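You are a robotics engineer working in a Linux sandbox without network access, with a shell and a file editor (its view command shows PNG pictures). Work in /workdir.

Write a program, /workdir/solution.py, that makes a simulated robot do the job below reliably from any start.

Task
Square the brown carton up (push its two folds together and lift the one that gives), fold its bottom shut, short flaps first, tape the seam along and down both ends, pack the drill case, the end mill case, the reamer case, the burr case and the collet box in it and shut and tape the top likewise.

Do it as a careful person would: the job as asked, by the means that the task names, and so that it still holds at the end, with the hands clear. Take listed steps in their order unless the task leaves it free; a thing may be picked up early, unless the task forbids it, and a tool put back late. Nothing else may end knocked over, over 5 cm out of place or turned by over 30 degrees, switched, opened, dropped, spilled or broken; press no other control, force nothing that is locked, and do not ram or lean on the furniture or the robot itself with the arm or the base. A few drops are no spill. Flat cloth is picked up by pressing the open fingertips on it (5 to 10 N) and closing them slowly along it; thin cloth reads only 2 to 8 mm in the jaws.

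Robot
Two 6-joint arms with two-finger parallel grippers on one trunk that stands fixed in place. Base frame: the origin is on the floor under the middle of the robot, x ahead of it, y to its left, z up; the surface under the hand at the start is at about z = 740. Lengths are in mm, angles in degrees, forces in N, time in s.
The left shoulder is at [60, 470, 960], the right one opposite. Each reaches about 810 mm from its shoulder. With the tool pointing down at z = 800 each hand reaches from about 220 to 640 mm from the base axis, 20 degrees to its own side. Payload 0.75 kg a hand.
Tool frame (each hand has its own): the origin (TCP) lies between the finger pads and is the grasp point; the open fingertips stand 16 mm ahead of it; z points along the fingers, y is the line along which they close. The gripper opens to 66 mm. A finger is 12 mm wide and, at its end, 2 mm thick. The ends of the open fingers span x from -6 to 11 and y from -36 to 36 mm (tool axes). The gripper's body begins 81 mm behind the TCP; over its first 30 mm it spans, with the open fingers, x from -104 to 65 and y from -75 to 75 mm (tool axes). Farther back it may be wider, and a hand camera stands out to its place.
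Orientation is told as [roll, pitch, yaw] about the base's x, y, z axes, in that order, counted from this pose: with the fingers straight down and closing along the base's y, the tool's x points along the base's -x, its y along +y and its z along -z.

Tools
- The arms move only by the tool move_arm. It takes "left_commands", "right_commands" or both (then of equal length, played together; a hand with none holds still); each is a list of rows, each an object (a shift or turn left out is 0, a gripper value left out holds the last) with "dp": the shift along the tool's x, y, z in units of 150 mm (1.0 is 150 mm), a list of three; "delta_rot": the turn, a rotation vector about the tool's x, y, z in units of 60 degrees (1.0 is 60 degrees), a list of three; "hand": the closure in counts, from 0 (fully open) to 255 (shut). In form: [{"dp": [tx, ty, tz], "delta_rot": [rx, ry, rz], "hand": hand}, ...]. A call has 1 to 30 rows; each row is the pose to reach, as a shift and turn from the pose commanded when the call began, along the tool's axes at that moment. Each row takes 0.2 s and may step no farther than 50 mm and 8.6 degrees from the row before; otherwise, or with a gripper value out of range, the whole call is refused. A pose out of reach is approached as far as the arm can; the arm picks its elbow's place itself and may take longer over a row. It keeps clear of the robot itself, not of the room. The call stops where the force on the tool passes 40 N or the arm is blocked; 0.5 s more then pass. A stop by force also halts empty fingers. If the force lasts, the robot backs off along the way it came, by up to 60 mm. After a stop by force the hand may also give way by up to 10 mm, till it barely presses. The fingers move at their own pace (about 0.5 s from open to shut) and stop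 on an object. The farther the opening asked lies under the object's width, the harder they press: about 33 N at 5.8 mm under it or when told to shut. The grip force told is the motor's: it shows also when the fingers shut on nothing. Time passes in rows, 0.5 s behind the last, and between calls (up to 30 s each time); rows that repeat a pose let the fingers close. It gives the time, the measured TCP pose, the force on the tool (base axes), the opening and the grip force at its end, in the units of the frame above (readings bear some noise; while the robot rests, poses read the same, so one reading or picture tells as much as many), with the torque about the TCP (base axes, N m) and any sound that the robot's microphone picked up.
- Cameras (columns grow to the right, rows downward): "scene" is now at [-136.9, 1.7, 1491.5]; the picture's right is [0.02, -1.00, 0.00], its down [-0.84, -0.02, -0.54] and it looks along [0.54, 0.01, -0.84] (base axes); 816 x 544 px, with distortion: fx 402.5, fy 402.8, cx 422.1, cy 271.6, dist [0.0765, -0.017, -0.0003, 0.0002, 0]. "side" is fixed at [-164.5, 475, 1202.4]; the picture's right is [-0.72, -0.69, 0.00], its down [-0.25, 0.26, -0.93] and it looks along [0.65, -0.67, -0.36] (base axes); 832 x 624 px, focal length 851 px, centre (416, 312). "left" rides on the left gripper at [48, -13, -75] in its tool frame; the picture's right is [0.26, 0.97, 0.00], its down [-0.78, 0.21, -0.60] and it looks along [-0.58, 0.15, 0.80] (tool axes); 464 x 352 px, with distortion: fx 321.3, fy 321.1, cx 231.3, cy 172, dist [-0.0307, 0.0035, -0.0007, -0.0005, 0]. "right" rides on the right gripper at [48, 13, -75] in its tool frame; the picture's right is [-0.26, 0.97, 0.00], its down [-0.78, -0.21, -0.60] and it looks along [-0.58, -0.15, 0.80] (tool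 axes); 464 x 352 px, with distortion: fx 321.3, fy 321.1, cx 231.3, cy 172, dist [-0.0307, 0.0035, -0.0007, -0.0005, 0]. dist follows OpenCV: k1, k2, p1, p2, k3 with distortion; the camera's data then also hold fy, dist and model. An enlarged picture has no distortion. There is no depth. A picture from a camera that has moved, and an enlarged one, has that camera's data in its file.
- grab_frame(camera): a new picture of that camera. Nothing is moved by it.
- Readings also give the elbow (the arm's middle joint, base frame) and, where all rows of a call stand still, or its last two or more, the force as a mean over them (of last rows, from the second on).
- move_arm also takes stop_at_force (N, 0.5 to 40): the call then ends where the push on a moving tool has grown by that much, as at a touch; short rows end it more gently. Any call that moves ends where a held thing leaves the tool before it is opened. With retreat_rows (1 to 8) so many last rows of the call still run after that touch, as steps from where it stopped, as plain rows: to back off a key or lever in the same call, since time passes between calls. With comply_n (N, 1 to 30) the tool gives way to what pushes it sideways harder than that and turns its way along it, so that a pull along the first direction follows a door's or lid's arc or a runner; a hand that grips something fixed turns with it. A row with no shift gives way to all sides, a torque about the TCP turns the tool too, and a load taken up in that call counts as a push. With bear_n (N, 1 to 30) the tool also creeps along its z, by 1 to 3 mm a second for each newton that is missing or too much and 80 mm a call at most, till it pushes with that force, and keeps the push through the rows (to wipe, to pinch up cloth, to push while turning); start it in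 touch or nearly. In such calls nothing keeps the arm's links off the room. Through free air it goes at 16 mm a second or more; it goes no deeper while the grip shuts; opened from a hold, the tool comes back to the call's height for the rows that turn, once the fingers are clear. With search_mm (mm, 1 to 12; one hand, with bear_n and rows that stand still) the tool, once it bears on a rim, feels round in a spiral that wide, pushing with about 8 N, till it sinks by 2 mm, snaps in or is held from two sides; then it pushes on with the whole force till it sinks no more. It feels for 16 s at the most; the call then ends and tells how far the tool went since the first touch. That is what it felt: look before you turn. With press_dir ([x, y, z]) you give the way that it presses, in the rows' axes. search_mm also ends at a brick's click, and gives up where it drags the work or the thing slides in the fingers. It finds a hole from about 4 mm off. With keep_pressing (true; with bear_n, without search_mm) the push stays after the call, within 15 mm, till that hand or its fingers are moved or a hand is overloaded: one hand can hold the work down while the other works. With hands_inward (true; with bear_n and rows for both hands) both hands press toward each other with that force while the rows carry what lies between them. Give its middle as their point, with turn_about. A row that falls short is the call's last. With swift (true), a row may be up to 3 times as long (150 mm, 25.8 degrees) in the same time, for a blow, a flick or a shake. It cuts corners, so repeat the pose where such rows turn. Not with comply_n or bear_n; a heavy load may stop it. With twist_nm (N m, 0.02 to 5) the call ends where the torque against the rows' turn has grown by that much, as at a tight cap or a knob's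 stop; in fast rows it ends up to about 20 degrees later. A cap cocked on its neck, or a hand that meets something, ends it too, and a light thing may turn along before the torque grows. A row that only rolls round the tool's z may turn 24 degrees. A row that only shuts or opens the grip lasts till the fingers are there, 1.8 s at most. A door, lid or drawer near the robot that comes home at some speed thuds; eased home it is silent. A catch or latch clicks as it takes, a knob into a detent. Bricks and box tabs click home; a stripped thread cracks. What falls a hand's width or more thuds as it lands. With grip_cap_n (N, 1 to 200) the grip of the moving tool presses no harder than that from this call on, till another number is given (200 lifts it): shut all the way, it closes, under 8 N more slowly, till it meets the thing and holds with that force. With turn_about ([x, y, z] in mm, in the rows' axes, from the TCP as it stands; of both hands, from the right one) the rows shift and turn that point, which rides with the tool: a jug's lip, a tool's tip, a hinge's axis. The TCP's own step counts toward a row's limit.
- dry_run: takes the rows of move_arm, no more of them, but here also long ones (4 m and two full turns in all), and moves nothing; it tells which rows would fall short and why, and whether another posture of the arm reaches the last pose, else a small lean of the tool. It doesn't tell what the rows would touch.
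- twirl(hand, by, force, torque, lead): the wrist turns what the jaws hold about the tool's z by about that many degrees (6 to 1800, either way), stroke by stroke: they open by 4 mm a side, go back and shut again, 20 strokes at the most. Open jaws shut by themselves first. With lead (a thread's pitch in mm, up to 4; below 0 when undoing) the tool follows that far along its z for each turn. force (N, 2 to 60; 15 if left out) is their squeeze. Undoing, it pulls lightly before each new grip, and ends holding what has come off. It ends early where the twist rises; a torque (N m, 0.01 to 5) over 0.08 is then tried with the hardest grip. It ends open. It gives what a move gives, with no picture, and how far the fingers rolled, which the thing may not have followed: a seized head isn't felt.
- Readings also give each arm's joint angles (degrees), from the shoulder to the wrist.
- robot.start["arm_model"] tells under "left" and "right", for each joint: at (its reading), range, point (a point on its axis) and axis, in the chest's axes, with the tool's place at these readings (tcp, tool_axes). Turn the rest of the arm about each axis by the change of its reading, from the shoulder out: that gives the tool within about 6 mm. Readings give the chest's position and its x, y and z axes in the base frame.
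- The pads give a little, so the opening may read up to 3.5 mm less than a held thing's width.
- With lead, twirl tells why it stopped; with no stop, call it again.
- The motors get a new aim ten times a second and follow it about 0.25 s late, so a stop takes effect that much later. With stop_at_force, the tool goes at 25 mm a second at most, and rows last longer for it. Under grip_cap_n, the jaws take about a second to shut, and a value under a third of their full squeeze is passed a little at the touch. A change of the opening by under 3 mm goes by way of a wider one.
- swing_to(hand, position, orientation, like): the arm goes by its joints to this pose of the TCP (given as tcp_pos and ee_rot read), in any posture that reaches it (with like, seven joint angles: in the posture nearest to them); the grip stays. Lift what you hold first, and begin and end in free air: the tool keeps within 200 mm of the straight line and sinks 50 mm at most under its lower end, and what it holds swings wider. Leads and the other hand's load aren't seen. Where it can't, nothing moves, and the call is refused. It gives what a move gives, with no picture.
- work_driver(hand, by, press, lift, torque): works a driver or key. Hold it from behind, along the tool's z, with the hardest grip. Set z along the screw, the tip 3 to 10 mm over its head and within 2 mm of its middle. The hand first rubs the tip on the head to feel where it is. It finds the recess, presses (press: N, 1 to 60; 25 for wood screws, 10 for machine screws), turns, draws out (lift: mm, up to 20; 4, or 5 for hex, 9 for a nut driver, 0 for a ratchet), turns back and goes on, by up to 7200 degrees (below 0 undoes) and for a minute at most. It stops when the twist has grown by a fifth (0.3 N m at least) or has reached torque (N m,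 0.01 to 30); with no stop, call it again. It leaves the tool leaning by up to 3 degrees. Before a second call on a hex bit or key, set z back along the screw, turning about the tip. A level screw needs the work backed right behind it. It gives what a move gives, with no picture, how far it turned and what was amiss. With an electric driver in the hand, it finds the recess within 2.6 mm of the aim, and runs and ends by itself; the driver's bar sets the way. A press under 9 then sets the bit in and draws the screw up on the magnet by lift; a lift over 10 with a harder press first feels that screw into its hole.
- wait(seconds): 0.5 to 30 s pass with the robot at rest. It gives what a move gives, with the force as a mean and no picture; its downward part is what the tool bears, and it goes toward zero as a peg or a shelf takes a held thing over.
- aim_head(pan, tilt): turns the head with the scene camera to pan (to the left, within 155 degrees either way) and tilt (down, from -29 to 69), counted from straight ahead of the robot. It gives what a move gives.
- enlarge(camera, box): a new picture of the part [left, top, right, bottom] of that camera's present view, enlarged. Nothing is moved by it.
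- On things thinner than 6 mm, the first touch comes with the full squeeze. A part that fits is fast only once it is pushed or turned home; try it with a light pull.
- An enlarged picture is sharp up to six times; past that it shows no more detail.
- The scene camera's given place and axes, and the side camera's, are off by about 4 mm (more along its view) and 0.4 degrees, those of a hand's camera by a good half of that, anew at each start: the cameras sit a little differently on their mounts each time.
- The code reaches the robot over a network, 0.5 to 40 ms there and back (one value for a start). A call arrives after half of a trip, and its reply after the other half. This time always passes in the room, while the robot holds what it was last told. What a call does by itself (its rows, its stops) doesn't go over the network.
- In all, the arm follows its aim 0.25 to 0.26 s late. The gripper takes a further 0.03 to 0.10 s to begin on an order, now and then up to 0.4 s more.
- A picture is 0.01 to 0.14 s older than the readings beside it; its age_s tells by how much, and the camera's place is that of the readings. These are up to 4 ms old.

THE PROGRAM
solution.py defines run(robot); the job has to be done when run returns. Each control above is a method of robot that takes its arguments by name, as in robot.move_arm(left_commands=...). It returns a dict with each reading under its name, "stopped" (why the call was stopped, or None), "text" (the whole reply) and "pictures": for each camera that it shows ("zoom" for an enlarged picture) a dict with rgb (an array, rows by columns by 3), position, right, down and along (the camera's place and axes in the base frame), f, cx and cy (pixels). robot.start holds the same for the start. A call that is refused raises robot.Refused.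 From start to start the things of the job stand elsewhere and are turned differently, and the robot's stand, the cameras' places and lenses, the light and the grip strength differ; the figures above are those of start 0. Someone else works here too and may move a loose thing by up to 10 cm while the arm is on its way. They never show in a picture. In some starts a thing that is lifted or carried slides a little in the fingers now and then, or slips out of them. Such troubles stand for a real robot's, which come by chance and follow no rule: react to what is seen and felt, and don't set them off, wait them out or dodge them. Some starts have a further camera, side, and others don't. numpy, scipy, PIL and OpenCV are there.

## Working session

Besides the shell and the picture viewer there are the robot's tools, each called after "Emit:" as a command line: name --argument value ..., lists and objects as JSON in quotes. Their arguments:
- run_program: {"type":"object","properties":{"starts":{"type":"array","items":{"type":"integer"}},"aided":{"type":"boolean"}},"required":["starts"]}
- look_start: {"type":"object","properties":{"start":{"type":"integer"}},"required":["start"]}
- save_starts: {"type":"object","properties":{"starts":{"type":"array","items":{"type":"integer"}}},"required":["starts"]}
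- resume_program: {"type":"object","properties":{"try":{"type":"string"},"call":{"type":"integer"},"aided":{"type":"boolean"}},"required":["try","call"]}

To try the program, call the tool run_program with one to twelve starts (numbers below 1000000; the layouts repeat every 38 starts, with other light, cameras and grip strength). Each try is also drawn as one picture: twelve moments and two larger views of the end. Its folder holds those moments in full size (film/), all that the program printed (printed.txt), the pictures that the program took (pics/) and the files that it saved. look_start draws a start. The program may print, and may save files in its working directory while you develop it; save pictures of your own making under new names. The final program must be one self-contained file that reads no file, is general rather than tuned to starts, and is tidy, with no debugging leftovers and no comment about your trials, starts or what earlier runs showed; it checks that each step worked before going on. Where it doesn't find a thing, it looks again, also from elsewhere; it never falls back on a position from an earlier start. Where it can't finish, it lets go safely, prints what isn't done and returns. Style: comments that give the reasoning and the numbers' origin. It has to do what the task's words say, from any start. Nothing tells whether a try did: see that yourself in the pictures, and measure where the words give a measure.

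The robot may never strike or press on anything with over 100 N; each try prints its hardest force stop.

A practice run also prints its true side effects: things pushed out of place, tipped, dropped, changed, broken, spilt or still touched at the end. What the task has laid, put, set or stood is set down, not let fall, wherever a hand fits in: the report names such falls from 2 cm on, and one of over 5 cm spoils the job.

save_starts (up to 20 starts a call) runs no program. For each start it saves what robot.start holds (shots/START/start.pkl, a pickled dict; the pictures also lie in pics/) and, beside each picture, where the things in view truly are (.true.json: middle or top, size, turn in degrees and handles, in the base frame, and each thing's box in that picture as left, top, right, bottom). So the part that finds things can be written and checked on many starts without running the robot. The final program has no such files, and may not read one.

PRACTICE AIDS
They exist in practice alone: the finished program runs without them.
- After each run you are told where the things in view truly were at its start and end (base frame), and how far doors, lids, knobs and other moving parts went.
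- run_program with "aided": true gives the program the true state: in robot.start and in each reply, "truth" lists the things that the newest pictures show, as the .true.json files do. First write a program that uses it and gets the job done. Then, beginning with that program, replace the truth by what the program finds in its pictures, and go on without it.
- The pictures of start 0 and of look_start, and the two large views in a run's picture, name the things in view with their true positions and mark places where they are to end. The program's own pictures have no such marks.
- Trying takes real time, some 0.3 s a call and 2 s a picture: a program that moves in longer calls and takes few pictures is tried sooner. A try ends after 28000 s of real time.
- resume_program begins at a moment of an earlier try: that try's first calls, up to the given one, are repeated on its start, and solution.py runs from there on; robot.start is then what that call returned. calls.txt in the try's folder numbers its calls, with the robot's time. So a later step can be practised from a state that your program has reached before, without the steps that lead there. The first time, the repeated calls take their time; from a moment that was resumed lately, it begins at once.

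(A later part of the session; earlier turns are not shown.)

```bash
cd /workdir; cat src/g_job.py
```

```text
# ---------------------------------------------------------------------------------------------
# The job

def moved(before, after, limit=12):
    """Whether two sightings (x, y, yaw, ...) differ by more than sightings do."""
    return np.hypot(*np.subtract(after[:2], before[:2])) > limit or abs(wrap(after[2] - before[2])) > 8


class Job:
    """Each step begins with a look and ends with a check, so that it can be tried again."""

    def __init__(self, robot):
        self.motion = Motion(robot)
        self.eyes = Eyes(self.motion)
        self.layout = self.flat = self.drag = self.lying = self.carton = self.gun = None
        self.grip = gun_grip(50)

    # Looking

    def look_at_case(self, name, near=vec(460, 80, 0), width=800):
        point = vec(*near[:2], TABLE)
        return self.eyes.search(name, lambda view: find_case(view, name, point), point, width)

    def look_at_gun(self, near, width=550):
        return self.eyes.search('tape gun', find_gun, vec(*near[:2], GUN_HEIGHT), width)

    def look_for(self, find, guess, height):
        return self.eyes.search('carton', lambda view: find(view, self.eyes.card(view), guess),
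                                vec(*guess[:2], height), 560)

    def look_at_flat(self):
        self.flat = self.look_for(find_flat_again, self.flat, TABLE)
        return self.flat

    def look_at_lying(self):
        self.lying = self.look_for(find_lying, self.lying, TABLE + SHORT / 2)
        return self.lying

    def look(self, **expected):
        self.carton = self.look_for(find_standing, self.carton._replace(**expected), self.carton.height - 40)
        return self.carton

    def approach(self, look, route, jaws):
        """Bring the hands to the start of a route over a thing. It may have been moved meanwhile,
        so look again from there; the first, unhindered look counts if the two agree."""
        found = look()
        for _ in range(3):
            self.motion.begin(route(found), jaws)
            if not moved(found, look()):
                return found
            self.motion.rest(*HANDS)
            found = look()
        raise Trouble('the work does not stay in its place')

    def survey(self):
        motion, eyes = self.motion, self.eyes
        motion.glide({hand: [motion.folded(hand), REST[hand]] for hand in HANDS})
        eyes.calibrate()
        cases = {name: self.look_at_case(name) for name in CASES}
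        self.flat = eyes.search('flat carton', find_flat, vec(420, -270, TABLE), 800)
        self.gun = self.look_at_gun(vec(480, -570), 750)
        table = eyes.map_table([placed(block(size * Z / 2, size), cases[name]) for name, (_, size) in CASES.items()]
                               + [placed(block(*part), self.gun, GUN_HEIGHT) for part in GUN_SHAPE]
                               + [placed(SHEET, self.flat)])
        fixed = [PLATE] + gun_boxes(self.gun) + table.behind()
        self.drag = plan_drag(self.flat, fixed)
        self.layout = Layout(table, fixed, traffic(self.drag, self.gun))
        self.layout.cases = cases

    # The cases

    def pick(self, name, hand, grasp, height):
        """Take a case and lift it. The hand's camera has the last look, from a little behind."""
        motion, cases, width = self.motion, self.layout.cases, CASES[name][1][1]
        place = cases[name]
        pose = on_table(name, grasp, place)
        hover = shifted(lifting(hand, pose, 80)[-1], -45 * heading(place[2] + grasp.turn))
        if ease(hand, hover, width + 16, self.layout.fixed) < 0:
            hover = lifting(hand, pose, 100)[-1]
        motion.travel({hand: postures(hand, hover)[0][0]}, {hand: width + 16})
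        motion.trim(hand)
        seen = find_case(self.eyes.hand_view(hand), name, vec(*place[:2], TABLE))
        if seen is None:
            motion.rest(hand)
            seen = self.look_at_case(name, place, 400)
            motion.travel({hand: postures(hand, hover)[0][0]})
        period = 360 / len(grasps(name, packing=True))
        cases[name] = seen = vec(*seen[:2], place[2] + wrap(seen[2] - place[2], period))
        if moved(place, seen * (1, 1, 0) + place * Z):
            raise Trouble(f'the {name} has been moved')
        path = lifting(hand, on_table(name, grasp, seen), height)
        motion.move(hand, path[1])
        motion.settle(hand)
        motion.move(hand, path[0], step=10)
        motion.grip({hand: 0}, grip_cap_n=200)
        self.check_held(name, hand)
        motion.move(hand, *path[1:], step=20)
        self.check_held(name, hand)

    def check_held(self, name, hand):
        if not -6 < self.motion.opening(hand) - CASES[name][1][1] < 4:
            raise Trouble(f'the {name} is not squarely in the jaws ({self.motion.opening(hand)} mm)')

    def set_down(self, name, hand, path, opening):
        """Carry the case to the first pose of a path, and on till it bears on what is under it."""
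        motion = self.motion
        motion.glide({hand: [postures(hand, path[0])[0][0]]})
        motion.trim(hand)
        motion.move(hand, *path[1:-1], step=15)
        motion.settle(hand)
        self.check_held(name, hand)
        motion.move(hand, path[-1]._replace(push=-1.5 * Z), step=6)
        motion.grip({hand: CASES[name][1][1] + opening})
        motion.move(hand, *path[-2::-1], step=20)
        motion.rest(hand)

    def park(self):
        """Move one case that lies in the way; tells whether there was one."""
        layout, flat = self.layout, Box(vec(*self.flat[:2], TABLE), rot(Z, self.flat[2]), vec(175, 123, 12))
        names, fixed = layout.in_the_way(), layout.fixed
        layout.fixed = fixed + [flat]
        name, move = next(((name, move) for name in names if (move := layout.parking(name))), (None, None))
        layout.fixed = fixed
        if names and not move:
            raise Trouble(f'there is no room to move the {names[0]} out of the way')
        if move:
            hand, grasp, place = move
            self.pick(name, hand, grasp, 100)
            self.set_down(name, hand, lifting(hand, on_table(name, grasp, place), 100)[::-1], 16)
            layout.cases[name] = self.look_at_case(name, place, 400)
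        return bool(move)

    def clear_table(self):
        for _ in range(3 * len(CASES)):
            if not self.park():
                return
        raise Trouble('the cases could not be moved out of the way')

    def pack(self, name):
        carton, layout = self.look(), self.layout
        layout.cases[name] = self.look_at_case(name, layout.cases[name], 400)
        room, hand, grasp = layout.packing(name, layout.cases[name], carton)
        if room < -8:
            raise Trouble(f'the {name} cannot be taken from where it lies')
        self.pick(name, hand, grasp, 190)
        self.set_down(name, hand, [in_carton(name, grasp, carton, *how)
                                   for how in ((175, 0), (60, 0.8), (30, 1), (0, 1))], 8)
        del layout.cases[name]

    # The carton

    def place_flat(self):
        """Drag the flat carton under the open right fingertips, pressed on with 6 N."""
        motion, end = self.motion, self.drag[-1]

        def places(start):
            start = vec(*start[:2], wrap(start[2] + 90) - 90)
            return stirred(start, self.drag[1], end)

        start = self.approach(self.look_at_flat, lambda start: {
            RIGHT: [pressing_flat(start, 70)] + [pressing_flat(place) for place in places(start)]}, {RIGHT: 66})
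        motion.move(RIGHT, pressing_flat(start, 15))
        motion.settle(RIGHT)
        motion.move(RIGHT, *(pressing_flat(place, push=6) for place in places(start)), step=8, turn=2)
        motion.move(RIGHT, pressing_flat(end), pressing_flat(end, 70))
        motion.rest(RIGHT)
        self.flat = self.eyes.search('flat carton', find_flat, vec(*end[:2], TABLE), 560)
        if moved(end, self.flat, 20):
            raise Trouble('the flat carton did not follow the fingers')

    def square_up(self):
        """Push the folds together till the right one gives, lift it, and take the carton as far
        past square as it springs back."""
        motion = self.motion

        def beside(place, height):
            left, right = squaring(place, 0)
            return shifted(left, height * Z), shifted(right, 22 * heading(place[2]) + max(height, 4.5) * Z)

        # Angle and push: the fold gives at 14 N, and the push is eased as the leverage grows.
        rise = [(2, 6), (3, 12), (5, 14), (10, 14), (20, 12), (35, 8), (50, 6), (65, 5), (80, 4), (95, 3)]
        place = self.approach(self.look_at_flat, lambda place: by_hand(
            [beside(place, 80)] + [squaring(place, angle) for angle, _ in rise]), {LEFT: 0, RIGHT: 0})
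        way = heading(place[2])
        motion.both(beside(place, 20))
        motion.settle(*HANDS)
        motion.both(beside(place, 0), step=5)
        motion.lift(RIGHT, -22 * way, step=5)
        motion.both(*(squaring(place, *how) for how in rise), step=8)
        # From here the right fingertips' friction holds the carton, and the left make way.
        motion.move(RIGHT, squaring(place, 98, inward=8)[1])
        motion.move(LEFT, *(shifted(motion.goal(LEFT), up * Z - back * way) for back, up in ((30, 15), (150, 165))))
        motion.move(RIGHT, *(squaring(place, angle, inward=inward)[1] for angle, inward in (
            (106, 6), (114, 4.5), (122, 3), (130, 1), (137, 1), (125, 1), (112, 1), (100, 1),
            (90, -2), (80, -2), (70, -2))), step=10)
        motion.lift(RIGHT, 50 * way + 30 * Z)
        motion.rest(*HANDS)
        self.lying = vec(*(vec(*place[:2], 0) - 70 * way)[:2], place[2], 11)
        if abs(self.look_at_lying()[3]) > 25:
            raise Trouble('the carton has not stayed square')

    def carry_carton(self, look, route, jaws):
        """Take the carton between the hands with 10 N, along a route of (middle, yaw, roll)."""

    def stand_up(self):
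        """Turn the carton onto its top flaps, so that its bottom is uppermost."""
        motion, high = self.motion, vec(*FOLDING[:2], TABLE + 165)

        def route(lying):
            middle, yaw = lying_middle(lying), lying[2] + 180
            way = [standing_up(middle + 120 * Z, yaw, 0, gap=70), standing_up(middle, yaw, 0, gap=25),
                   standing_up(middle, yaw, 0), standing_up(middle, yaw, 0, 10)]
            way += [standing_up(middle + k * (high - middle), yaw, roll, 10)
                    for k, roll in ((0.3, 5), (0.6, 15), (1, 45))]
            return way + [standing_up(high, yaw + k * wrap(FOLDING.yaw - yaw), 45 + 45 * k, 10)
                          for k in (0.25, 0.5, 0.75, 1)]

        way = route(self.approach(self.look_at_lying, lambda lying: by_hand(route(lying)), {LEFT: 60, RIGHT: 0}))
        motion.both(way[1])
        motion.settle(*HANDS)
        motion.both(*way[2:4], step=8)
        motion.both(*way[4:], step=12, turn=4)
        middle = FOLDING.rim - 50 * Z
        motion.both(*(standing_up(middle, FOLDING.yaw, 90, *how) for how in ((10, 0), (0, 3), (0, 20))), step=8)
        left, right = standing_up(middle + 168 * Z, FOLDING.yaw, 90, gap=45)
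        motion.both((tip_at(tip_of(left), rot(FOLDING.across, -35) @ left.R), right))
        motion.rest(*HANDS)
        self.carton = FOLDING
        self.look()

    def fold_short_flaps(self, depth, seconds):
        """Bend both short flaps in at once and press them down inside, since a crease keeps only
        part of its bend. In the empty carton the jaws then pinch each against its wall."""
        motion = self.motion
        arc = [(48 * sin(angle) - 4 * cos(angle), 48 * cos(angle)) for angle in range(0, 91, 15)]
        way = [(-40, 110), (-22, 48), *arc, (44, -18), (36, -depth)]
        carton = self.approach(self.look, lambda carton: by_hand(short_flaps(carton, *how) for how in way),
                               {LEFT: 56, RIGHT: 56})
        motion.both(short_flaps(carton, *way[1]))
        motion.settle(*HANDS)
        motion.both(*(short_flaps(carton, *how) for how in way[2:]), step=8)
        if carton.height == ON_FLAPS:
            for _ in range(2):
                # The jaws' gap at which the flap stands 19 degrees off its wall.
                motion.grip({hand: 3.5 + 0.34 * (carton.height - 3 - tip_of(motion.pose(hand))[2])
                             for hand in HANDS}, grip_cap_n=15, loose=True)
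        motion.call('wait', seconds=seconds)
        motion.grip({LEFT: 56, RIGHT: 56}, grip_cap_n=200, loose=True)
        motion.both(*(short_flaps(carton, *how) for how in ((40, 0), (30, 60), (-30, 110))), step=15)
        motion.rest(*HANDS)
        self.look(flaps=(70, 70) + carton.flaps[2:])

    def fold_long_flaps(self):
        """Bend both long flaps in at once; the left hand then keeps them down alone."""
        motion = self.motion

        def first(carton):
            return min(0, min(carton.flaps[2:]) - 25) if min(carton.flaps[2:]) < -20 else 0

        def route(carton):
            near = long_flaps(carton, first(carton), gap=20, beyond=40)
            return ([[shifted(pose, 50 * Z) for pose in near], near,
                     long_flaps(carton, first(carton), gap=20 if first(carton) == 0 else 0)]
                    + [long_flaps(carton, angle) for angle in (0, 45, 90)] + [long_flaps(carton, 90, roll=0)])

        carton = self.carton = self.approach(self.look, lambda carton: by_hand(route(carton)), {LEFT: 60, RIGHT: 0})
        motion.both(*route(carton)[1:3])
        motion.settle(*HANDS)
        pushes = motion.bend(partial(long_flaps, carton), np.arange(90, first(carton), -10)[::-1], vec(4, 4))
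        motion.move(LEFT, *(long_flaps(carton, 90, pushes + 3, roll=roll)[0] for roll in (-40, -20, 0)), turn=4)
        motion.lift(RIGHT, 80 * Z + 40 * carton.across)
        motion.rest(RIGHT)

    # The tape gun

    def fetch_gun(self):
        motion = self.motion
        self.gun = self.approach(lambda: self.look_at_gun(self.gun), lambda place: {
            RIGHT: [shifted(on_gun(place), height * Z) for height in (110, 0)]}, {RIGHT: 50})
        pose = on_gun(self.gun)
        motion.move(RIGHT, shifted(pose, 40 * Z))
        motion.settle(RIGHT)
        motion.move(RIGHT, pose, step=10)
        motion.grip({RIGHT: 0}, grip_cap_n=200)
        if not 17 < motion.opening(RIGHT) < 28:
            raise Trouble(f'the gun\'s handle is not squarely in the jaws ({motion.opening(RIGHT)} mm)')
        motion.arms[RIGHT].load = GUN_WEIGHT, self.grip.R.T @ vec(80, 10, 0)
        motion.move(RIGHT, shifted(pose, 40 * Z), step=8)
        motion.move(RIGHT, shifted(pose, 110 * Z))

    def roller(self):
        """Where the gun's roller is: along the seam, and over the rim."""
        pose = self.motion.pose(RIGHT)
        point = pose.p + pose.R @ self.grip.R.T @ (ROLLER - self.grip.p) - self.carton.rim
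        return point @ self.carton.along, point[2]

    def roll(self, *way, step=6):
        self.motion.move(RIGHT, *(gunning(self.carton, self.grip, *how) for how in way), step=step, turn=3)

    def tape(self):
        """Press the tape on 55 mm down the right end, roll up and along the seam, down the left
        end, and tilt the gun till its blade cuts. The roller's radius is 14 mm."""
        motion, carton = self.motion, self.carton
        motion.travel({RIGHT: postures(RIGHT, gunning(carton, self.grip, -170, 20, 285))[0][0]})
        self.roll((-150, -50, 282), step=20)
        motion.settle(RIGHT)
        self.roll((-135, -55, 282), (-116, -55, 282), (-116, -55, 282, (7, 0)), (-116, -15, 282, (7, 2)),
                  (-116, 2, 282, (6, 3)), (-112, 12, 282, (5, 1)), (-103, 15, 280, (4, -2)),
                  (-90, 14, 279, (4, -5)), (-20, 14, 276, (3, -7)))
        # The tape now holds the flaps, and the left hand leaves the seam to hold the carton.
        motion.lift(LEFT, 30 * Z + 10 * carton.along)
        press = tip_at(carton.rim + 10 * carton.along - 55 * carton.across + 2 * Z,
                       leaning(-heading(carton.yaw - 55), 40, -90))
        motion.move(LEFT, shifted(press, 35 * Z), jaw=0)
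        motion.move(LEFT, press, press._replace(push=-12 * Z), step=10)
        self.roll(*((along, 14, tilt, (3, -7)) for along, tilt in ((20, 262), (45, 235), (70, 208), (80, 208))))
        # The carton's end is felt: the roller drops over it.
        level = self.roller()[1]
        for along in range(97, 155, 7):
            self.roll((along, 14, 208, (3, -7)))
            if self.roller()[1] < level - 7:
                break
        along = self.roller()[0] + 4
        self.roll((along, level - 16, 208, (-1, -6)), (along, level - 24, 208, (-6, -5)))
        self.roll((self.roller()[0], level - 66, 208, (-7, -4)))
        along, height = self.roller()
        self.roll(*((along, height, tilt, (-7, -1)) for tilt in (220, 235, 250)), (along + 35, height, 250))
        self.roll((150, 60, 255), step=20)
        motion.lift(LEFT, 40 * Z)
        motion.rest(LEFT)
        self.roll((0, 70, 275), step=30)

    def return_gun(self):
        motion, pose = self.motion, on_gun(self.gun)
        motion.travel({RIGHT: postures(RIGHT, shifted(pose, 110 * Z))[0][0]})
        motion.move(RIGHT, shifted(pose, 40 * Z))
        motion.settle(RIGHT)
        pose = Pose(placed(self.grip.p, self.gun, GUN_HEIGHT), rot(Z, self.gun[2]) @ self.grip.R)
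        motion.move(RIGHT, shifted(pose, 12 * Z), step=5)
        motion.arms[RIGHT].load = 0.0, NONE
        motion.move(RIGHT, pose, step=3)
        motion.grip({RIGHT: 50})
        motion.lift(RIGHT, 30 * Z - 50 * pose.R[:, 2])
        motion.rest(RIGHT)

    def turn_over(self):
        """Turn the carton onto its taped bottom, at the place for packing."""
        motion, high = self.motion, vec(*(FOLDING.rim + PACKING.rim)[:2] / 2, TABLE + 175)

        def route(carton):
            middle, yaw = carton.rim - DEPTH / 2 * Z, carton.yaw
            way = [turning_over(middle + 120 * Z, yaw, 180, gap=60), turning_over(middle, yaw, 180, gap=25),
                   turning_over(middle, yaw, 180), turning_over(middle, yaw, 180, 10),
                   turning_over(vec(*middle[:2], high[2]), yaw, 180, 10)]
            way += [turning_over(high, np.interp(roll, [120, 180], [PACKING.yaw, yaw]), roll, 10)
                    for roll in range(160, -1, -20)]
            return way + [turning_over(PACKING.rim - 8 * Z, PACKING.yaw, 0, 10)]

        self.carton = self.carton._replace(flaps=(90,) * 4)
        way = route(self.approach(self.look, lambda carton: by_hand(route(carton)), {LEFT: 60, RIGHT: 0}))
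        motion.both(way[1])
        motion.settle(*HANDS)
        motion.both(*way[2:4], step=8)
        motion.both(*way[4:], step=12, turn=4)
        self.leave(PACKING)
        self.carton = PACKING
        self.look(flaps=(0,) * 4)

    def leave(self, carton):
        middle = carton.rim - DEPTH / 2 * Z
        self.motion.both(turning_over(middle, carton.yaw, 0, 10), step=6)
        self.motion.both(*(turning_over(middle + 4 * Z, carton.yaw, 0, gap=gap) for gap in (3, 25)), step=8)
        self.motion.both(turning_over(middle + 180 * Z, carton.yaw, 0, gap=45))
        self.motion.rest(*HANDS)

    def spread_long_flaps(self):
        """Bend the long flaps outward, so that a hand fits in. Each hand pushes the harder the
        more it trails, which keeps the two in balance and the carton in its place."""
        motion = self.motion

        def route(carton):
            return ([spreading(carton, 0, gap=10, beyond=beyond) for beyond in (53, 0)]
                    + [spreading(carton, angle) for angle in range(0, 121, 15)])

        carton = self.approach(self.look, lambda carton: by_hand(route(carton)), {LEFT: 0, RIGHT: 64})
        motion.both(route(carton)[1])
        motion.bend(partial(spreading, carton), range(10, 116, 15), vec(4, 4))
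        motion.call('wait', seconds=3)
        motion.both(*(spreading(carton, angle, gap=5) for angle in (100, 80, 60)),
                    spreading(carton, 30, gap=10, beyond=73), step=12)
        motion.rest(*HANDS)
        self.look(flaps=PACKING.flaps)

    def slide_back(self):
        """Slide the packed carton between the hands to the place for folding."""
        motion, goal = self.motion, FOLDING._replace(height=UPRIGHT)

        def route(carton):
            middle, yaw = carton.rim - DEPTH / 2 * Z, carton.yaw
            way = [turning_over(middle + 160 * Z, yaw, 0, gap=50), turning_over(middle, yaw, 0, gap=25),
                   turning_over(middle, yaw, 0), turning_over(middle, yaw, 0, 10)]
            return way + [turning_over(middle + k * (goal.rim - carton.rim), yaw + k * (goal.yaw - yaw), 0, 10)
                          for k in (0.25, 0.5, 0.75, 1)]

        way = route(self.approach(self.look, lambda carton: by_hand(route(carton)), {LEFT: 60, RIGHT: 0}))
        motion.both(way[1])
        motion.settle(*HANDS)
        motion.both(*way[2:], step=8, turn=3)
        self.leave(goal)
        self.look(x=goal.x, y=goal.y, yaw=goal.yaw)

    def steps(self):
        sealing = [(self.fold_long_flaps,), (self.fetch_gun,), (self.tape,), (self.return_gun,)]
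        return [(self.survey,), (self.clear_table,), (self.place_flat,), (self.square_up,), (self.stand_up,),
                (self.fold_short_flaps, 36, 1), *sealing, (self.turn_over,), (self.spread_long_flaps,),
                *((self.pack, name) for name in CASES), (self.slide_back,), (self.fold_short_flaps, 30, 25), *sealing]
```

```bash
cd /workdir; cat src/e_paths.py
```

```text
# ---------------------------------------------------------------------------------------------
# Where the hands go on the carton

# The rim's height when the carton stands on its bottom, and when it stands on its open flaps.
UPRIGHT, ON_FLAPS = TABLE + 98, TABLE + 172

# The carton is folded and taped where both hands reach over it, and turned so that the right
# wrist can take the gun round both ends. It is packed where both hands reach its floor.
FOLDING = Carton(385, -85, 140, 0, ON_FLAPS, (0, 0, 0, 0))
PACKING = Carton(352, 0, 92, 0, UPRIGHT, (0, 0, -65, -65))

FLAT = lattice((-175, 175), (-123, 123), (0, 10), 35)       # points of the flat carton


def pressing_flat(place, height=0, push=0):
    """The open jaws on the middle of the flat carton, which is 12 mm thick there."""
    return tip_at(vec(*place[:2], TABLE + 12 + height), rot(Z, place[2] + 90) @ DOWN, -push * Z)


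def squaring(place, angle, push=0, inward=0):
    """The left hand against the flat carton's left fold and the right hand on its right one,
    which has risen on an arc by `angle`. They push together along the diagonal, and the right
    one also `inward` along its wall. The carton has first been slid 10 mm against the left."""
    way, middle = heading(place[2]), vec(*place[:2], TABLE)
    fold = middle - ((LONG + SHORT) / 2 + 10) * way
    wall = way * cos(angle) + Z * sin(angle)
    corner = fold + LONG * way + 3.5 * Z + SHORT * wall
    diagonal = unit(corner - fold)
    lean = np.interp(angle, [0, 90, 135], [35, 42, 28])
    return (tip_at(fold + Z, leaning(way, 40 + angle / 15, -90), 0.8 * push * (diagonal @ way) * way - 3 * Z),
            tip_at(corner, leaning(-way, lean, 90), -push * diagonal - inward * wall))


def holding(middle, yaw, roll, pitch, push=0, gap=0):
    """Both hands pressing on the middles of the short walls. The right fingertips are a pivot;
    the open left jaws, which lie across at `roll` 0, turn the carton about its length. The left
    fingers point `pitch` away from the side that is uppermost at roll 0."""
    along = heading(yaw)
    jaws = rot(along, roll) @ heading(yaw - 90)
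    fingers = -along * cos(pitch) - np.cross(jaws, along) * sin(pitch)
    reach = (LONG / 2 + 3 + gap) * along
    return (tip_at(middle + reach, axes(fingers, jaws), -push * along),
            tip_at(middle - reach, leaning(heading(90 + 0.45 * (yaw - 90)), 68), push * along))


def standing_up(middle, yaw, roll, push=0, gap=0):
    """A quarter turn takes the top, which lies away from the robot, down."""
    return holding(middle, yaw, roll, 22 * cos(roll), push, gap)


def turning_over(middle, yaw, roll, push=0, gap=0):
    """A half turn from roll 180 to 0. The pitch keeps the left wrist over the table and within
    its range."""
    return holding(middle, yaw, roll, np.interp(cos(roll), [-1, 1], [-42, 35]), push, gap)


def short_flaps(carton, inward, height, opening=56):
    """Each hand with its inner finger at a short flap, measured from that flap's crease. The
    other finger stays outside the wall, and the gripper's bulk is beside the carton."""
    poses = []
    for hinge, _, way in carton.sides[:2]:
        R = leaning(way, 12, 90) @ rot(Y, -4)
        poses.append(tip_at(hinge + inward * way + (height - 3) * Z, R,
                            side=np.sign(R[:, 1] @ way) * opening / 2))
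    return poses


def on_flap(carton, side, angle, radius, gap=0):
    """The point `gap` off the outer face of a flap at an angle, and that face's normal."""
    hinge, _, inward = carton.sides[side]
    normal = Z * sin(angle) - inward * cos(angle)
    return hinge + inward + radius * (Z * cos(angle) + inward * sin(angle)) + (2 + gap) * normal, normal


NEAR, FAR = 2, 3


def long_flaps(carton, angle, pushes=(0, 0), gap=0, beyond=0, roll=None):
    """The right fingertips on the near long flap and one open left finger on the far one. Once
    these are flat, the left hand rolls to 0, which puts a finger on each. Under flaps that are
    spread the hands come in flatter and more from the side."""
    spread = [-70, 0]
    radius = np.interp(angle, [30, 90], [58, 50]) + beyond
    (far, out_far), (near, out_near) = (on_flap(carton, side, angle, radius, gap) for side in (FAR, NEAR))
    way = -heading(carton.yaw - np.interp(angle, spread, [60, 25]))
    left = leaning(way, 43, np.interp(angle, [0, 90], [-100, -60]) if roll is None else roll)
    right = leaning(-carton.across, np.interp(angle, spread + [90], [45, 36, 30]), 90)
    return (tip_at(far + 25 * carton.along, left, -pushes[0] * out_far, side=31),
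            tip_at(near - 5 * carton.along, right, -pushes[1] * out_near))


def spreading(carton, angle, pushes=(0, 0), gap=0, beyond=0):
    """The shut left fingers inside the far long flap and the open right ones inside the near
    one, which they bend outward by `angle`. Their taper keeps them off a flap that is upright."""
    poses = []
    for side, push, taper in zip((FAR, NEAR), pushes, (13, 22)):
        inside = 2 + gap + np.interp(angle, [0, 30, 90], [taper, 9, 2])
        point, normal = on_flap(carton, side, -angle, 57 + beyond, -inside)
        if side == FAR:
            R = leaning(-carton.along, 25, -90)
        else:
            R, point = leaning(-carton.across, np.interp(angle, [0, 60], [24, 5]), 180), point + 5 * carton.along
        poses.append(tip_at(point, R, push * normal))
    return poses


# In the gun's frame: the axle of the roller, and the tool on the handle. The fingers lean
# towards the roller, so that they are near the gun's middle and clear of its roll.
ROLLER, GUN_WEIGHT = vec(141.5, -50.5, 0), 5.4
GUN_SHAPE = [((-91, -17.5, 0), (122, 20, 34)), ((69, 0, -2), (168, 125, 54))]


def gun_grip(lean):
    return Pose(vec(-50, -17.5, -1), axes(vec(sin(lean), 0, -cos(lean)), -Y))


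def on_gun(place, lean=46):
    """The tool on the gun that lies at a place. Once lifted, the gun sags to a lean of 50."""
    grip = gun_grip(lean)
    return Pose(placed(grip.p, place, GUN_HEIGHT), rot(Z, place[2]) @ grip.R)


def gunning(carton, grip, along, height, tilt, push=(0, 0)):
    """The tool when the gun's roller is `along` the seam and `height` over the rim, and pushes
    along and up. The handle points at the roller in the direction `tilt`: 270 is straight down."""
    frame = np.column_stack([carton.along * cos(angle) + Z * sin(angle) for angle in (tilt, tilt - 90)]
                            + [carton.across])
    lever, force = frame @ (ROLLER - grip.p), push[0] * carton.along + push[1] * Z
    return Pose(carton.rim + along * carton.along + height * Z - lever, frame @ grip.R,
                np.r_[force, np.cross(lever / 1000, force)])


# ---------------------------------------------------------------------------------------------
# Where the hands go with the cases

# Each case lies across the carton. Its place along and across, and the height of what it rests
# on: only flat cases lie at the ends, where the short flaps have to be bent down to stay shut.
# Then its tilt while it is put in, and the fingers' lean and place ahead of its middle: with
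# these the gripper's rail, camera and mount pass the walls and flaps by 13 mm or more.
Slot = namedtuple('Slot', 'along across rest tilt lean ahead')
SLOTS = {'drill case': Slot(-56, -8, 0, 26, 18, 26), 'end mill case': Slot(56, -8, 0, -26, 18, 26),
         'reamer case': Slot(0, -5, 0, 0, 12, 24), 'burr case': Slot(0, 22, 26, 0, 6, 22),
         'collet box': Slot(0, -46, 26, 0, 18, 0)}

# A way to hold a case: the turn from the case's length to the way in which the fingers lean,
# that lean and one to the side, and how far they are ahead of its middle.
Grasp = namedtuple('Grasp', 'turn lean sideways ahead')


def grasps(name, packing):
    """When a case is only moved on the table, the fingers may lean until the camera nears it,
    and sideways until one is 3 mm over the table and the other 6 mm under the lid."""
    size, slot = CASES[name][1], SLOTS[name]
    turns = range(0, 360, 90 if size[0] == size[1] else 180)
    if packing:
        return [Grasp(turn, slot.lean, 0, slot.ahead) for turn in turns]
    most = min(24, np.degrees((size[2] - 9) / (size[1] + 16)))
    return [Grasp(turn, lean, k * most, ahead) for k in (0, -0.5, 0.5, -1, 1)
            for ahead in {0, -slot.ahead, slot.ahead} for lean in range(-20, 51, 10) for turn in turns]


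def in_hand(name, grasp):
    """The tool in the axes of a case whose x is the way of the lean, from its underside's middle."""
    size = CASES[name][1]
    height = max(8, size[2] - 30, 3 + (size[1] / 2 + 8) * abs(sin(grasp.sideways)))
    return tip_at(vec(grasp.ahead, 0, height), rot(X, grasp.sideways) @ leaning(X, grasp.lean))


def on_table(name, grasp, place):
    tool, turn = in_hand(name, grasp), rot(Z, place[2] + grasp.turn)
    return Pose(vec(*place[:2], TABLE) + turn @ tool.p, turn @ tool.R)


def in_carton(name, grasp, carton, height=0, share=1):
    """The tool with a case `height` over its slot; with `share` 0, level over the middle."""
    along, across, rest, tilt = SLOTS[name][:4]
    up = Z * cos(share * tilt) + carton.along * sin(share * tilt)
    frame = np.column_stack([-carton.across, np.cross(carton.across, up), up])
    height += rest - (DEPTH - 4) + CASES[name][1][1] / 2 * abs(sin(share * tilt))
    middle = carton.rim + share * along * carton.along + across * carton.across + height * Z
    tool = in_hand(name, grasp)
    return Pose(middle + frame @ tool.p, frame @ tool.R)


def case_box(name, place, beside=0):
    size = CASES[name][1]
    return Box(vec(*place[:2], TABLE + size[2] / 2), rot(Z, place[2]), size / 2 + beside * Y)


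def footprint(name, place, beside=0):
    half = CASES[name][1] * (0.5, 0.5, 0) + beside * Y
    return placed(half * [(x, y, 0) for x in (-1, -0.66, -0.33, 0, 0.33, 0.66, 1) for y in (-1, 0, 1)], place)


def carton_boxes(carton):
    """The four walls and their flaps."""
    boxes = []
    for (hinge, half, inward), angle, length in zip(carton.sides, carton.flaps, FLAPS):
        for way, size in ((-Z, carton.height - TABLE), (Z * cos(angle) + inward * sin(angle), length)):
            boxes.append(Box(hinge + size / 2 * way, axes(way, half), vec(2, np.linalg.norm(half), size / 2)))
    return boxes


def hand_points(pose, opening):
    return pose.p + np.vstack([BODY, finger_points(opening)]) @ pose.R.T


def ease(hand, pose, opening, obstacles):
    """The room (mm or degrees) that a hand has at a pose with its wrist bent down: to its arm's
    limits, to the wrist's singularity and to the obstacles."""
    q = postures(hand, pose)[0][0]
    spare = min(nearest_posture(hand, pose, q)[1], q[4] - 10)
    return spare - 100 if spare < 4 else min(2 * spare, clearance(hand_points(pose, opening), obstacles))


def lifting(hand, pose, height):
    """From a grasp straight up, and on up towards the shoulder, where the arm reaches higher."""
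    inward = unit((SHOULDER[hand] - pose.p) * (1, 1, 0))
    return [pose, shifted(pose, 45 * Z), shifted(pose, height * (Z + 0.2 * inward))]
```

```bash
cd /workdir; cat src/c_vision.py
```

```text
# ---------------------------------------------------------------------------------------------
# Seeing

# A tint is the logarithms of red over green and of green over blue, less the table top's; shade
# hardly changes it. For each colour: its tint's direction, how far that may be off (halfway to
# the next colour), and the least strength. Orange and card differ in strength alone.
COLOURS = {'red': (5, 22, 0.38), 'orange': (52, 15, 0.46), 'card': (54, 22, 0.17),
           'yellow': (80, 13, 0.5), 'green': (144, 40, 0.27), 'blue': (238, 40, 0.29)}


def ramp(values, low, high):
    return np.clip((values - low) / (high - low), 0, 1)


def block(middle, size):
    corners = np.array([[x, y, z] for x in (-1, 1) for y in (-1, 1) for z in (-1, 1)])
    return vec(*middle) + corners * vec(*size) / 2


def drum(middle, radius, height):
    return np.array([vec(*middle) + radius * heading(angle) + z * Z
                     for angle in range(0, 360, 15) for z in (-height / 2, height / 2)])


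def disc(width):
    return cv2.getStructuringElement(cv2.MORPH_ELLIPSE, (2 * int(width / 2) + 1,) * 2)


def placed(points, place, z=TABLE):
    """Points of a thing that stands at place = (x, y, yaw)."""
    return points @ rot(Z, place[2]).T + vec(place[0], place[1], z)


def maximise(score, guess, steps, rounds=2):
    """Nelder and Mead's search, begun anew with shorter steps since it may stall on a ridge."""
    for scale in 0.5 ** np.arange(rounds):
        simplex = np.vstack([guess, guess + scale * np.diag(steps)])
        guess = minimize(lambda x: -score(x), guess, method='Nelder-Mead',
                         options={'initial_simplex': simplex, 'xatol': 0.15, 'fatol': np.inf,
                                  'maxfev': 90 * len(guess)}).x
    return guess


class View:
    """An enlarged picture, which has no distortion, with its camera and its colours."""

    def __init__(self, picture, white=None):
        self.position = picture['position']
        self.frame = np.column_stack([picture[name] for name in ('right', 'down', 'along')])
        self.f, self.centre = picture['f'], vec(picture['cx'], picture['cy'])
        image = cv2.GaussianBlur(picture['rgb'].astype(np.float32), (0, 0), 0.7) + 4
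        tint, level = -np.diff(np.log(image), axis=2), image.max(2)
        self.white = self.table_colour(tint, level) if white is None else white
        tint -= self.white[:2]
        self.strength, self.hue = cv2.cartToPolar(tint[..., 0], tint[..., 1], angleInDegrees=True)
        self.level = level / np.float32(self.white[2])
        self.shape = level.shape

    @staticmethod
    def table_colour(tint, level):
        """The commonest of the bright and nearly grey colours."""
        tint, level, white = tint[::3, ::3], level[::3, ::3], vec(0.02, 0.1)
        for radius in (0.2, 0.1, 0.06):
            near = ((np.linalg.norm(tint - white, axis=2) < radius)
                    & (level > 0.6 * np.percentile(level, 95)))
            if near.sum() < 50:
                raise Trouble('the table is not in view')
            white = np.median(tint[near], axis=0)
        return np.r_[white, np.median(level[near])]

    def remounted(self, error):
        """The same picture from a camera shifted and turned by `error`, in its own axes."""
        view = copy(self)
        view.position = self.position + self.frame @ error[:3]
        view.frame = self.frame @ Rotation.from_rotvec(error[3:], degrees=True).as_matrix()
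        return view

    def pixels(self, points):
        local = (np.atleast_2d(points) - self.position) @ self.frame
        return self.centre + self.f * local[:, :2] / np.maximum(local[:, 2:], 10)

    def point(self, pixel, z):
        """Where the ray through a pixel meets the height z."""
        ray = self.frame @ np.r_[(pixel - self.centre) / self.f, 1]
        return self.position + ray * (z - self.position[2]) / ray[2]

    def scale(self, point):
        """Pixels for each mm at a point."""
        return self.f / ((point - self.position) @ self.frame[:, 2])

    def taken_over(self, other, mask):
        """A mask of the table in another view, redrawn for this one."""
        square = block((450, 0, TABLE), (200, 200, 0))[::2]
        warp = cv2.getPerspectiveTransform(np.float32(other.pixels(square)), np.float32(self.pixels(square)))
        return cv2.warpPerspective(mask, warp, self.shape[::-1], flags=cv2.INTER_NEAREST)

    def coloured(self, *names):
        """From 0 to 1: how surely each pixel has one of the colours."""
        best = 0
        for hue, off, least in (COLOURS[name] for name in names):
            best = np.maximum(best, ramp(self.strength, 0.7 * least, 1.3 * least)
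                              * ramp(np.abs(wrap(self.hue - hue)), off + 4, off - 4))
        return best * ramp(self.level, 0.08, 0.16)

    def dark(self):
        """From 0 to 1: the robot's own grey, which is under half as bright as the table."""
        return ramp(self.level, 0.55, 0.4) * ramp(self.strength, 0.3, 0.2)

    def evidence(self, *names):
        """1 for the colours, -1 for others, and 0 where the robot may hide something."""
        match = self.coloured(*names)
        return (match - (1 - match) * (1 - self.dark())).astype(np.float32)

    def outline(self, *solids):
        """A mask of the convex solids, each given by its corners."""
        mask = np.zeros(self.shape, np.uint8)
        for corners in solids:
            hull = cv2.convexHull(np.int32(np.clip(self.pixels(corners), -4000, 4000) * 16))
            cv2.fillConvexPoly(mask, hull, 1, shift=4)
        return mask

    def total(self, evidence, *solids):
        """The evidence within the solids' outline, and the outline's area."""
        mask = self.outline(*solids)
        area = cv2.countNonZero(mask)
        return cv2.mean(evidence, mask)[0] * area, max(area, 1)

    def blobs(self, mask, z, least):
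        """The middles of a mask's patches of over `least` mm2, taken to lie at the height z."""
        _, _, stats, middles = cv2.connectedComponentsWithStats(np.uint8(mask))
        points = [self.point(middle, z) for middle in middles[1:]]
        return [point for point, area in zip(points, stats[1:, 4])
                if area > least * self.scale(point) ** 2 and 150 < point[0] < 800]


# The cases in the order of packing: colour, and length, width and height. A white label covers
# four fifths of each lid's length and width.
CASES = {'drill case': ('blue', vec(110, 45, 22)), 'end mill case': ('orange', vec(105, 40, 24)),
         'reamer case': ('green', vec(120, 26, 26)), 'burr case': ('red', vec(85, 36, 20)),
         'collet box': ('yellow', vec(45, 45, 48))}


def find_case(view, name, near=None):
    """The place of a case on the table, or None. The label and its rim tell it from the tape
    roll, the gun's handle and the drawings on the leaflet, which have the same colours."""
    colour, size = CASES[name]
    body, halo = block(size * Z / 2, size), block(size * Z / 2, size + 12)
    lid, label = block(size * Z, size * (1, 1, 0)), block(size * Z, size * (0.8, 0.75, 0))
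    evidence, hidden = view.evidence(colour), view.dark() > 0.5
    tinted = (view.strength > 0.15) & (np.abs(wrap(view.hue - COLOURS[colour][0])) < 30)

    def score(place):
        return (view.total(evidence, placed(body, place))[0]
                - 1.5 * view.total(evidence, placed(label, place))[0])

    def best_turn(middle):
        return max((vec(*middle[:2], yaw) for yaw in range(0, 180, 10)), key=score)

    def quality(place):
        masks = [view.outline(placed(solid, place)) > 0 for solid in (label, lid, body, halo)]
        if masks[1].sum() < 0.4 * size[0] * size[1] * view.scale(vec(*place[:2], TABLE)) ** 2:
            return -1
        rim, around = masks[1] & ~masks[0] & ~hidden, masks[3] & ~masks[2]
        return min(np.sum(tinted[rim]) / (rim.sum() + 20) - 0.2,
                   np.mean(view.strength[masks[0]] < 0.2), np.mean(evidence[around] < 0.5) - 0.3)

    patches = cv2.morphologyEx(np.uint8(evidence > 0), cv2.MORPH_CLOSE, np.ones((5, 5)))
    middles = view.blobs(patches, TABLE + 0.7 * size[2], 300) + ([] if near is None else [near])
    places = [maximise(score, best_turn(maximise(score, guess, vec(6, 6, 6), 1)), vec(4, 4, 5))
              for guess in sorted(map(best_turn, middles), key=quality)[-3:]]
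    best = max(places, key=quality, default=None)
    return best if best is not None and quality(best) > 0.4 else None


# The tape gun lies on its side. Its frame has its origin 29 mm over the table, x from the handle
# to the roller and z up. Handle, tape roll and hub, with their colours:
GUN_HEIGHT = TABLE + 29
GUN_PARTS = [(block((-91, -17.5, 0), (122, 20, 34)), ('blue',)),
             (drum((41.5, 7, 0), 55, 50), ('orange', 'blue')),
             (drum((41.5, 7, 25), 37, 1), ('blue',))]


def find_gun(view):
    evidence = [view.evidence(*colours) for _, colours in GUN_PARTS]

    def totals(place):
        return np.array([view.total(part, placed(solid, place, GUN_HEIGHT))
                         for part, (solid, _) in zip(evidence, GUN_PARTS)])

    guesses = [vec(*(hub - rot(Z, yaw) @ vec(41.5, 7, 0))[:2], yaw)
               for hub in view.blobs(evidence[2] > 0, GUN_HEIGHT + 25, 1200)
               for yaw in range(-180, 180, 10)]
    if not guesses:
        return None
    place = maximise(lambda x: totals(x)[:, 0].sum(),
                     max(guesses, key=lambda x: totals(x)[:, 0].sum()), vec(5, 5, 4))
    found, areas = totals(place).T
    return place if (found / areas).min() > 0.4 else None


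# The carton's walls, between their creases, and its flaps.
LONG, SHORT, DEPTH = 200.0, 150.0, 96.0
LONG_FLAP, SHORT_FLAP = 75.0, 70.0
FLAPS = (SHORT_FLAP, SHORT_FLAP, LONG_FLAP, LONG_FLAP)
SHEET = block((0, 0, 5), (LONG + SHORT, DEPTH + 2 * LONG_FLAP, 6))      # all of it, lying flat


def find_flat(view):
    """The middle of the flat carton, and the heading from its left fold to its right one when
    its print is upright. The slots between the flaps lie 25 mm to the left of the middle."""
    evidence = view.evidence('card')
    slots = [block((-25, side * 85, 10), (14, 50, 0)) for side in (-1, 1)]

    def score(place):
        return view.total(evidence, placed(SHEET, place))[0]

    def slot_depth(place):
        width = int(15 * view.scale(vec(*place[:2], TABLE)))
        lines = cv2.morphologyEx(view.level, cv2.MORPH_BLACKHAT, np.ones((width, width)))
        return view.total(lines, *(placed(slot, place) for slot in slots))[0]

    guesses = [vec(*middle[:2], yaw) for middle in view.blobs(evidence > 0, TABLE + 8, 25000)
               for yaw in range(0, 180, 10)]
    if not guesses:
        return None
    place = maximise(score, max(guesses, key=score), vec(10, 10, 5))
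    whole = cv2.contourArea(cv2.convexHull(np.float32(view.pixels(placed(SHEET, place)))))
    if score(place) < 0.65 * whole:
        return None
    place = max(place, place + vec(0, 0, 180), key=slot_depth)
    return vec(*place[:2], wrap(place[2]))


class Carton(namedtuple('Carton', 'x y yaw skew height flaps')):
    """The standing carton: its middle, the heading of `along`, how far the short walls are off
    square, the rim's height, and the upper flaps' angles inward from upright. These are in the
    order of `sides`: the short ones of the left and the right hand, the near and the far one."""

    @property
    def rim(self):
        return vec(self.x, self.y, self.height)

    @property
    def along(self):
        return heading(self.yaw)

    @property
    def across(self):
        return heading(self.yaw + 90)

    @property
    def sides(self):
        """For each wall: the middle of its top edge, half of that edge, and the way inward."""
        long, short = (LONG / 2 + 2) * self.along, (SHORT / 2 + 2) * heading(self.yaw + 90 + self.skew)
        ends = [(self.rim + k * long, short, -k * heading(self.yaw + self.skew)) for k in (1, -1)]
        return ends + [(self.rim + k * short, long, -k * self.across) for k in (1, -1)]

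    def solids(self):
        middle, half, _ = self.sides[0]
        corners = [self.rim + 1.02 * (i * (middle - self.rim) + j * half) for i in (-1, 1) for j in (-1, 1)]
        body = np.vstack([corners, np.array(corners) + (TABLE - self.height) * Z])
        return [body] + [
            np.array([hinge + 0.98 * i * half + j * length * (Z * cos(angle) + inward * sin(angle))
                      for i in (-1, 1) for j in (0, 1)])
            for (hinge, half, inward), angle, length in zip(self.sides, self.flaps, FLAPS)]


def fit_carton(view, evidence, solids, guess, steps):
    """The values (x, y, yaw, skew) whose solids cover the card best, or None. The search begins
    on a grid, since the carton may have been moved by 10 cm."""
    def score(values):
        return view.total(evidence, *solids(values))[0]

    grid = [guess + (x, y, yaw, 0) for x in range(-100, 101, 25) for y in range(-100, 101, 25)
            for yaw in (-25, 0, 25)]
    values = maximise(score, max(grid, key=score), steps)
    inside = evidence[view.outline(*solids(values)) > 0]
    seen = inside.size > 0 and np.mean(inside > 0.5) > 0.35 and np.mean(inside < -0.5) < 0.12
    return values if seen else None


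def find_flat_again(view, evidence, guess):
    values = fit_carton(view, evidence, lambda x: [placed(SHEET, x)], np.r_[guess, 0], vec(10, 10, 5, 1))
    return None if values is None else values[:3]


def lying_middle(values):
    """The middle of the squared carton that still lies on a long wall; its short walls lean
    by `skew` towards its heading."""
    return vec(*values[:2], TABLE + 2 + (SHORT / 2 + 2) * cos(values[3]))


def find_lying(view, evidence, guess):
    def solids(values):
        wall = (SHORT / 2 + 3.5) * (Z * cos(values[3]) + X * sin(values[3]))
        corners = [i * (LONG / 2 + 3.5) * X + j * wall + k * (DEPTH / 2 + LONG_FLAP) * Y
                   for i in (-1, 1) for j in (-1, 1) for k in (-1, 1)]
        return [placed(np.array(corners), values, lying_middle(values)[2])]

    return fit_carton(view, evidence, solids, guess, vec(10, 10, 6, 10))


def find_standing(view, evidence, guess):
    """Walls and flaps are fitted in turn. A flap whose outline lies within the rest gives no
    evidence, and keeps the angle of the guess."""
    def walls(carton):
        values = fit_carton(view, evidence, lambda x: Carton(*x, *carton[4:]).solids(),
                            vec(*carton[:4]), vec(8, 8, 5, 6))
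        return None if values is None else Carton(*values, *carton[4:])

    def with_flap(carton, side, angle):
        return carton._replace(flaps=carton.flaps[:side] + (angle,) + carton.flaps[side + 1:])

    carton, doubt = guess, 3 * view.scale(guess.rim) ** 2        # mm2 for each degree
    for _ in range(3):
        before, carton = carton, walls(carton) or carton
        for side in range(4):
            carton = max((with_flap(carton, side, angle) for angle in range(-110, 111, 5)),
                         key=lambda option: view.total(evidence, *option.solids())[0]
                         - doubt * abs(option.flaps[side] - guess.flaps[side]))
        if np.abs(np.subtract(carton.flaps, before.flaps)).max() <= 5:
            break
    return walls(carton)


def find_tips(view, pose, empty):
    """The pixels where the ends of the open fingers are seen, by their side in the tool's y.
    Each makes a dark wedge, once the opening in its frame is filled, with lighter all round.
    What was as dark in the view `empty`, taken with the arms at rest, is no finger."""
    sides, scale = (-34, 34), view.scale(pose.p)
    ends = view.pixels([tip_of(pose, side) for side in sides])
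    near, pattern = np.zeros(view.shape, np.uint8), np.zeros(view.shape, np.float32)
    for side, end in zip(sides, ends):
        cv2.circle(near, np.int32(end).tolist(), int(26 * scale), 1, -1)
        finger = finger_points(66)
        finger = finger[finger[:, 1] * side > 0]
        inner = finger * (1, 0, 1) + (side - np.sign(side)) * Y
        pattern += view.outline(pose.p + np.vstack([finger, inner]) @ pose.R.T)
    pattern = np.float32(near * (1.5 * np.minimum(pattern, 1) - 0.5))
    murky = cv2.dilate(view.taken_over(empty, np.uint8((empty.level < 0.65) & (empty.strength < 0.4))),
                       disc(4 * scale))
    dark = np.uint8((view.level < 0.55) & (view.strength < 0.3) & (murky == 0))
    dark = cv2.morphologyEx(dark, cv2.MORPH_OPEN, disc(1.2 * scale))
    reach = int(35 * scale)                 # the fingers have been seen up to 25 mm off
    filled = np.pad(np.float32(cv2.morphologyEx(dark, cv2.MORPH_CLOSE, disc(14 * scale))), reach)
    _, best, _, corner = cv2.minMaxLoc(cv2.matchTemplate(filled, pattern, cv2.TM_CCORR))
    if best < 0.4 * pattern[pattern > 0].sum() + 1:
        return {}
    _, patches, stats, _ = cv2.connectedComponentsWithStats(dark)
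    pixels, found = np.argwhere((dark > 0) & (stats[patches, 4] > 60 * scale ** 2))[:, ::-1], {}
    for side, end in zip(sides, ends):
        close = pixels[np.linalg.norm(pixels - (end + corner - reach), axis=1) < 16 * scale]
        ahead = close @ unit(end - view.pixels(tip_of(pose, side) - pose.R[:, 2])[0])
        if len(close):
            tip = close[ahead > ahead.max() - 3 * scale].mean(0)
            if cv2.getRectSubPix(murky * 255, (int(8 * scale),) * 2, tip).mean() < 10:
                found[side] = tip
    return found


class TableMap:
    """Where the table is clear, in cells of 5 mm: the smooth, pale patch round the things of the
    job, and the places that these take up. It ends at the table's edges and at the dark lines
    under the leaflet and the parcels."""
    CELL, CORNER, SHAPE = 5.0, vec(200, -800), (120, 270)

    def __init__(self, view, things):
        shade = cv2.GaussianBlur(np.log(view.level), (0, 0), 1.2)
        slope = np.hypot(*np.gradient(shade)) * view.scale(vec(450, 0, TABLE))     # for each mm
        clear = np.uint8((slope < 0.012) & (view.strength < 0.1) & (view.level > 0.6))
        taken = cv2.dilate(view.outline(*things), np.ones((15, 15)))
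        cells = np.dstack([*np.indices(self.SHAPE) * self.CELL, np.full(self.SHAPE, TABLE)])
        pixels = np.float32(view.pixels(cells.reshape(-1, 3) + np.r_[self.CORNER, 0]))
        clear, taken = (cv2.remap(mask, pixels.reshape(*self.SHAPE, 2), None, cv2.INTER_NEAREST)
                        for mask in (cv2.erode(clear, np.ones((3, 3))), taken))
        _, patches = cv2.connectedComponents(cv2.morphologyEx(clear, cv2.MORPH_OPEN, np.ones((4, 4))))
        around = np.bincount(patches[:70][cv2.dilate(taken, np.ones((9, 9)))[:70] > 0])
        table = np.isin(patches, np.flatnonzero(around[1:] > 20) + 1) | (taken > 0)
        self.table = cv2.morphologyEx(np.uint8(table), cv2.MORPH_CLOSE, np.ones((3, 3)))

    def cells(self, points):
        cells = np.int32(np.round((points[:, :2] - self.CORNER) / self.CELL))
        return tuple(np.clip(cells, 0, np.subtract(self.SHAPE, 1)).T)

    def room(self, passing):
        """For each cell, the distance to the end of the clear table or to what passes over it."""
        busy = np.zeros_like(self.table)
        busy[self.cells(passing)] = 1
        free = self.table & ~cv2.morphologyEx(busy, cv2.MORPH_CLOSE, np.ones((9, 9)))
        return self.CELL * cv2.distanceTransform(free, cv2.DIST_L2, 5)

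    def behind(self):
        """Boxes for whatever stands behind the clear table: a parcel (95 mm high), or the
        leaflet (265 mm), which leans back."""
        boxes = []
        for first in range(0, self.SHAPE[1], 6):
            depths = [68 + np.argmin(column[68:]) for column in self.table[:, first:first + 6].T
                      if column[:68].sum() > 40]
            if depths:
                x, y = self.CORNER + self.CELL * vec(np.median(depths), first + 2.5)
                boxes += [Box(vec(max(x, 560) + 200 + back, y, TABLE), np.eye(3), vec(200, 15, height))
                          for back, height in ((0, 95), (45, 265))]
        return boxes
```

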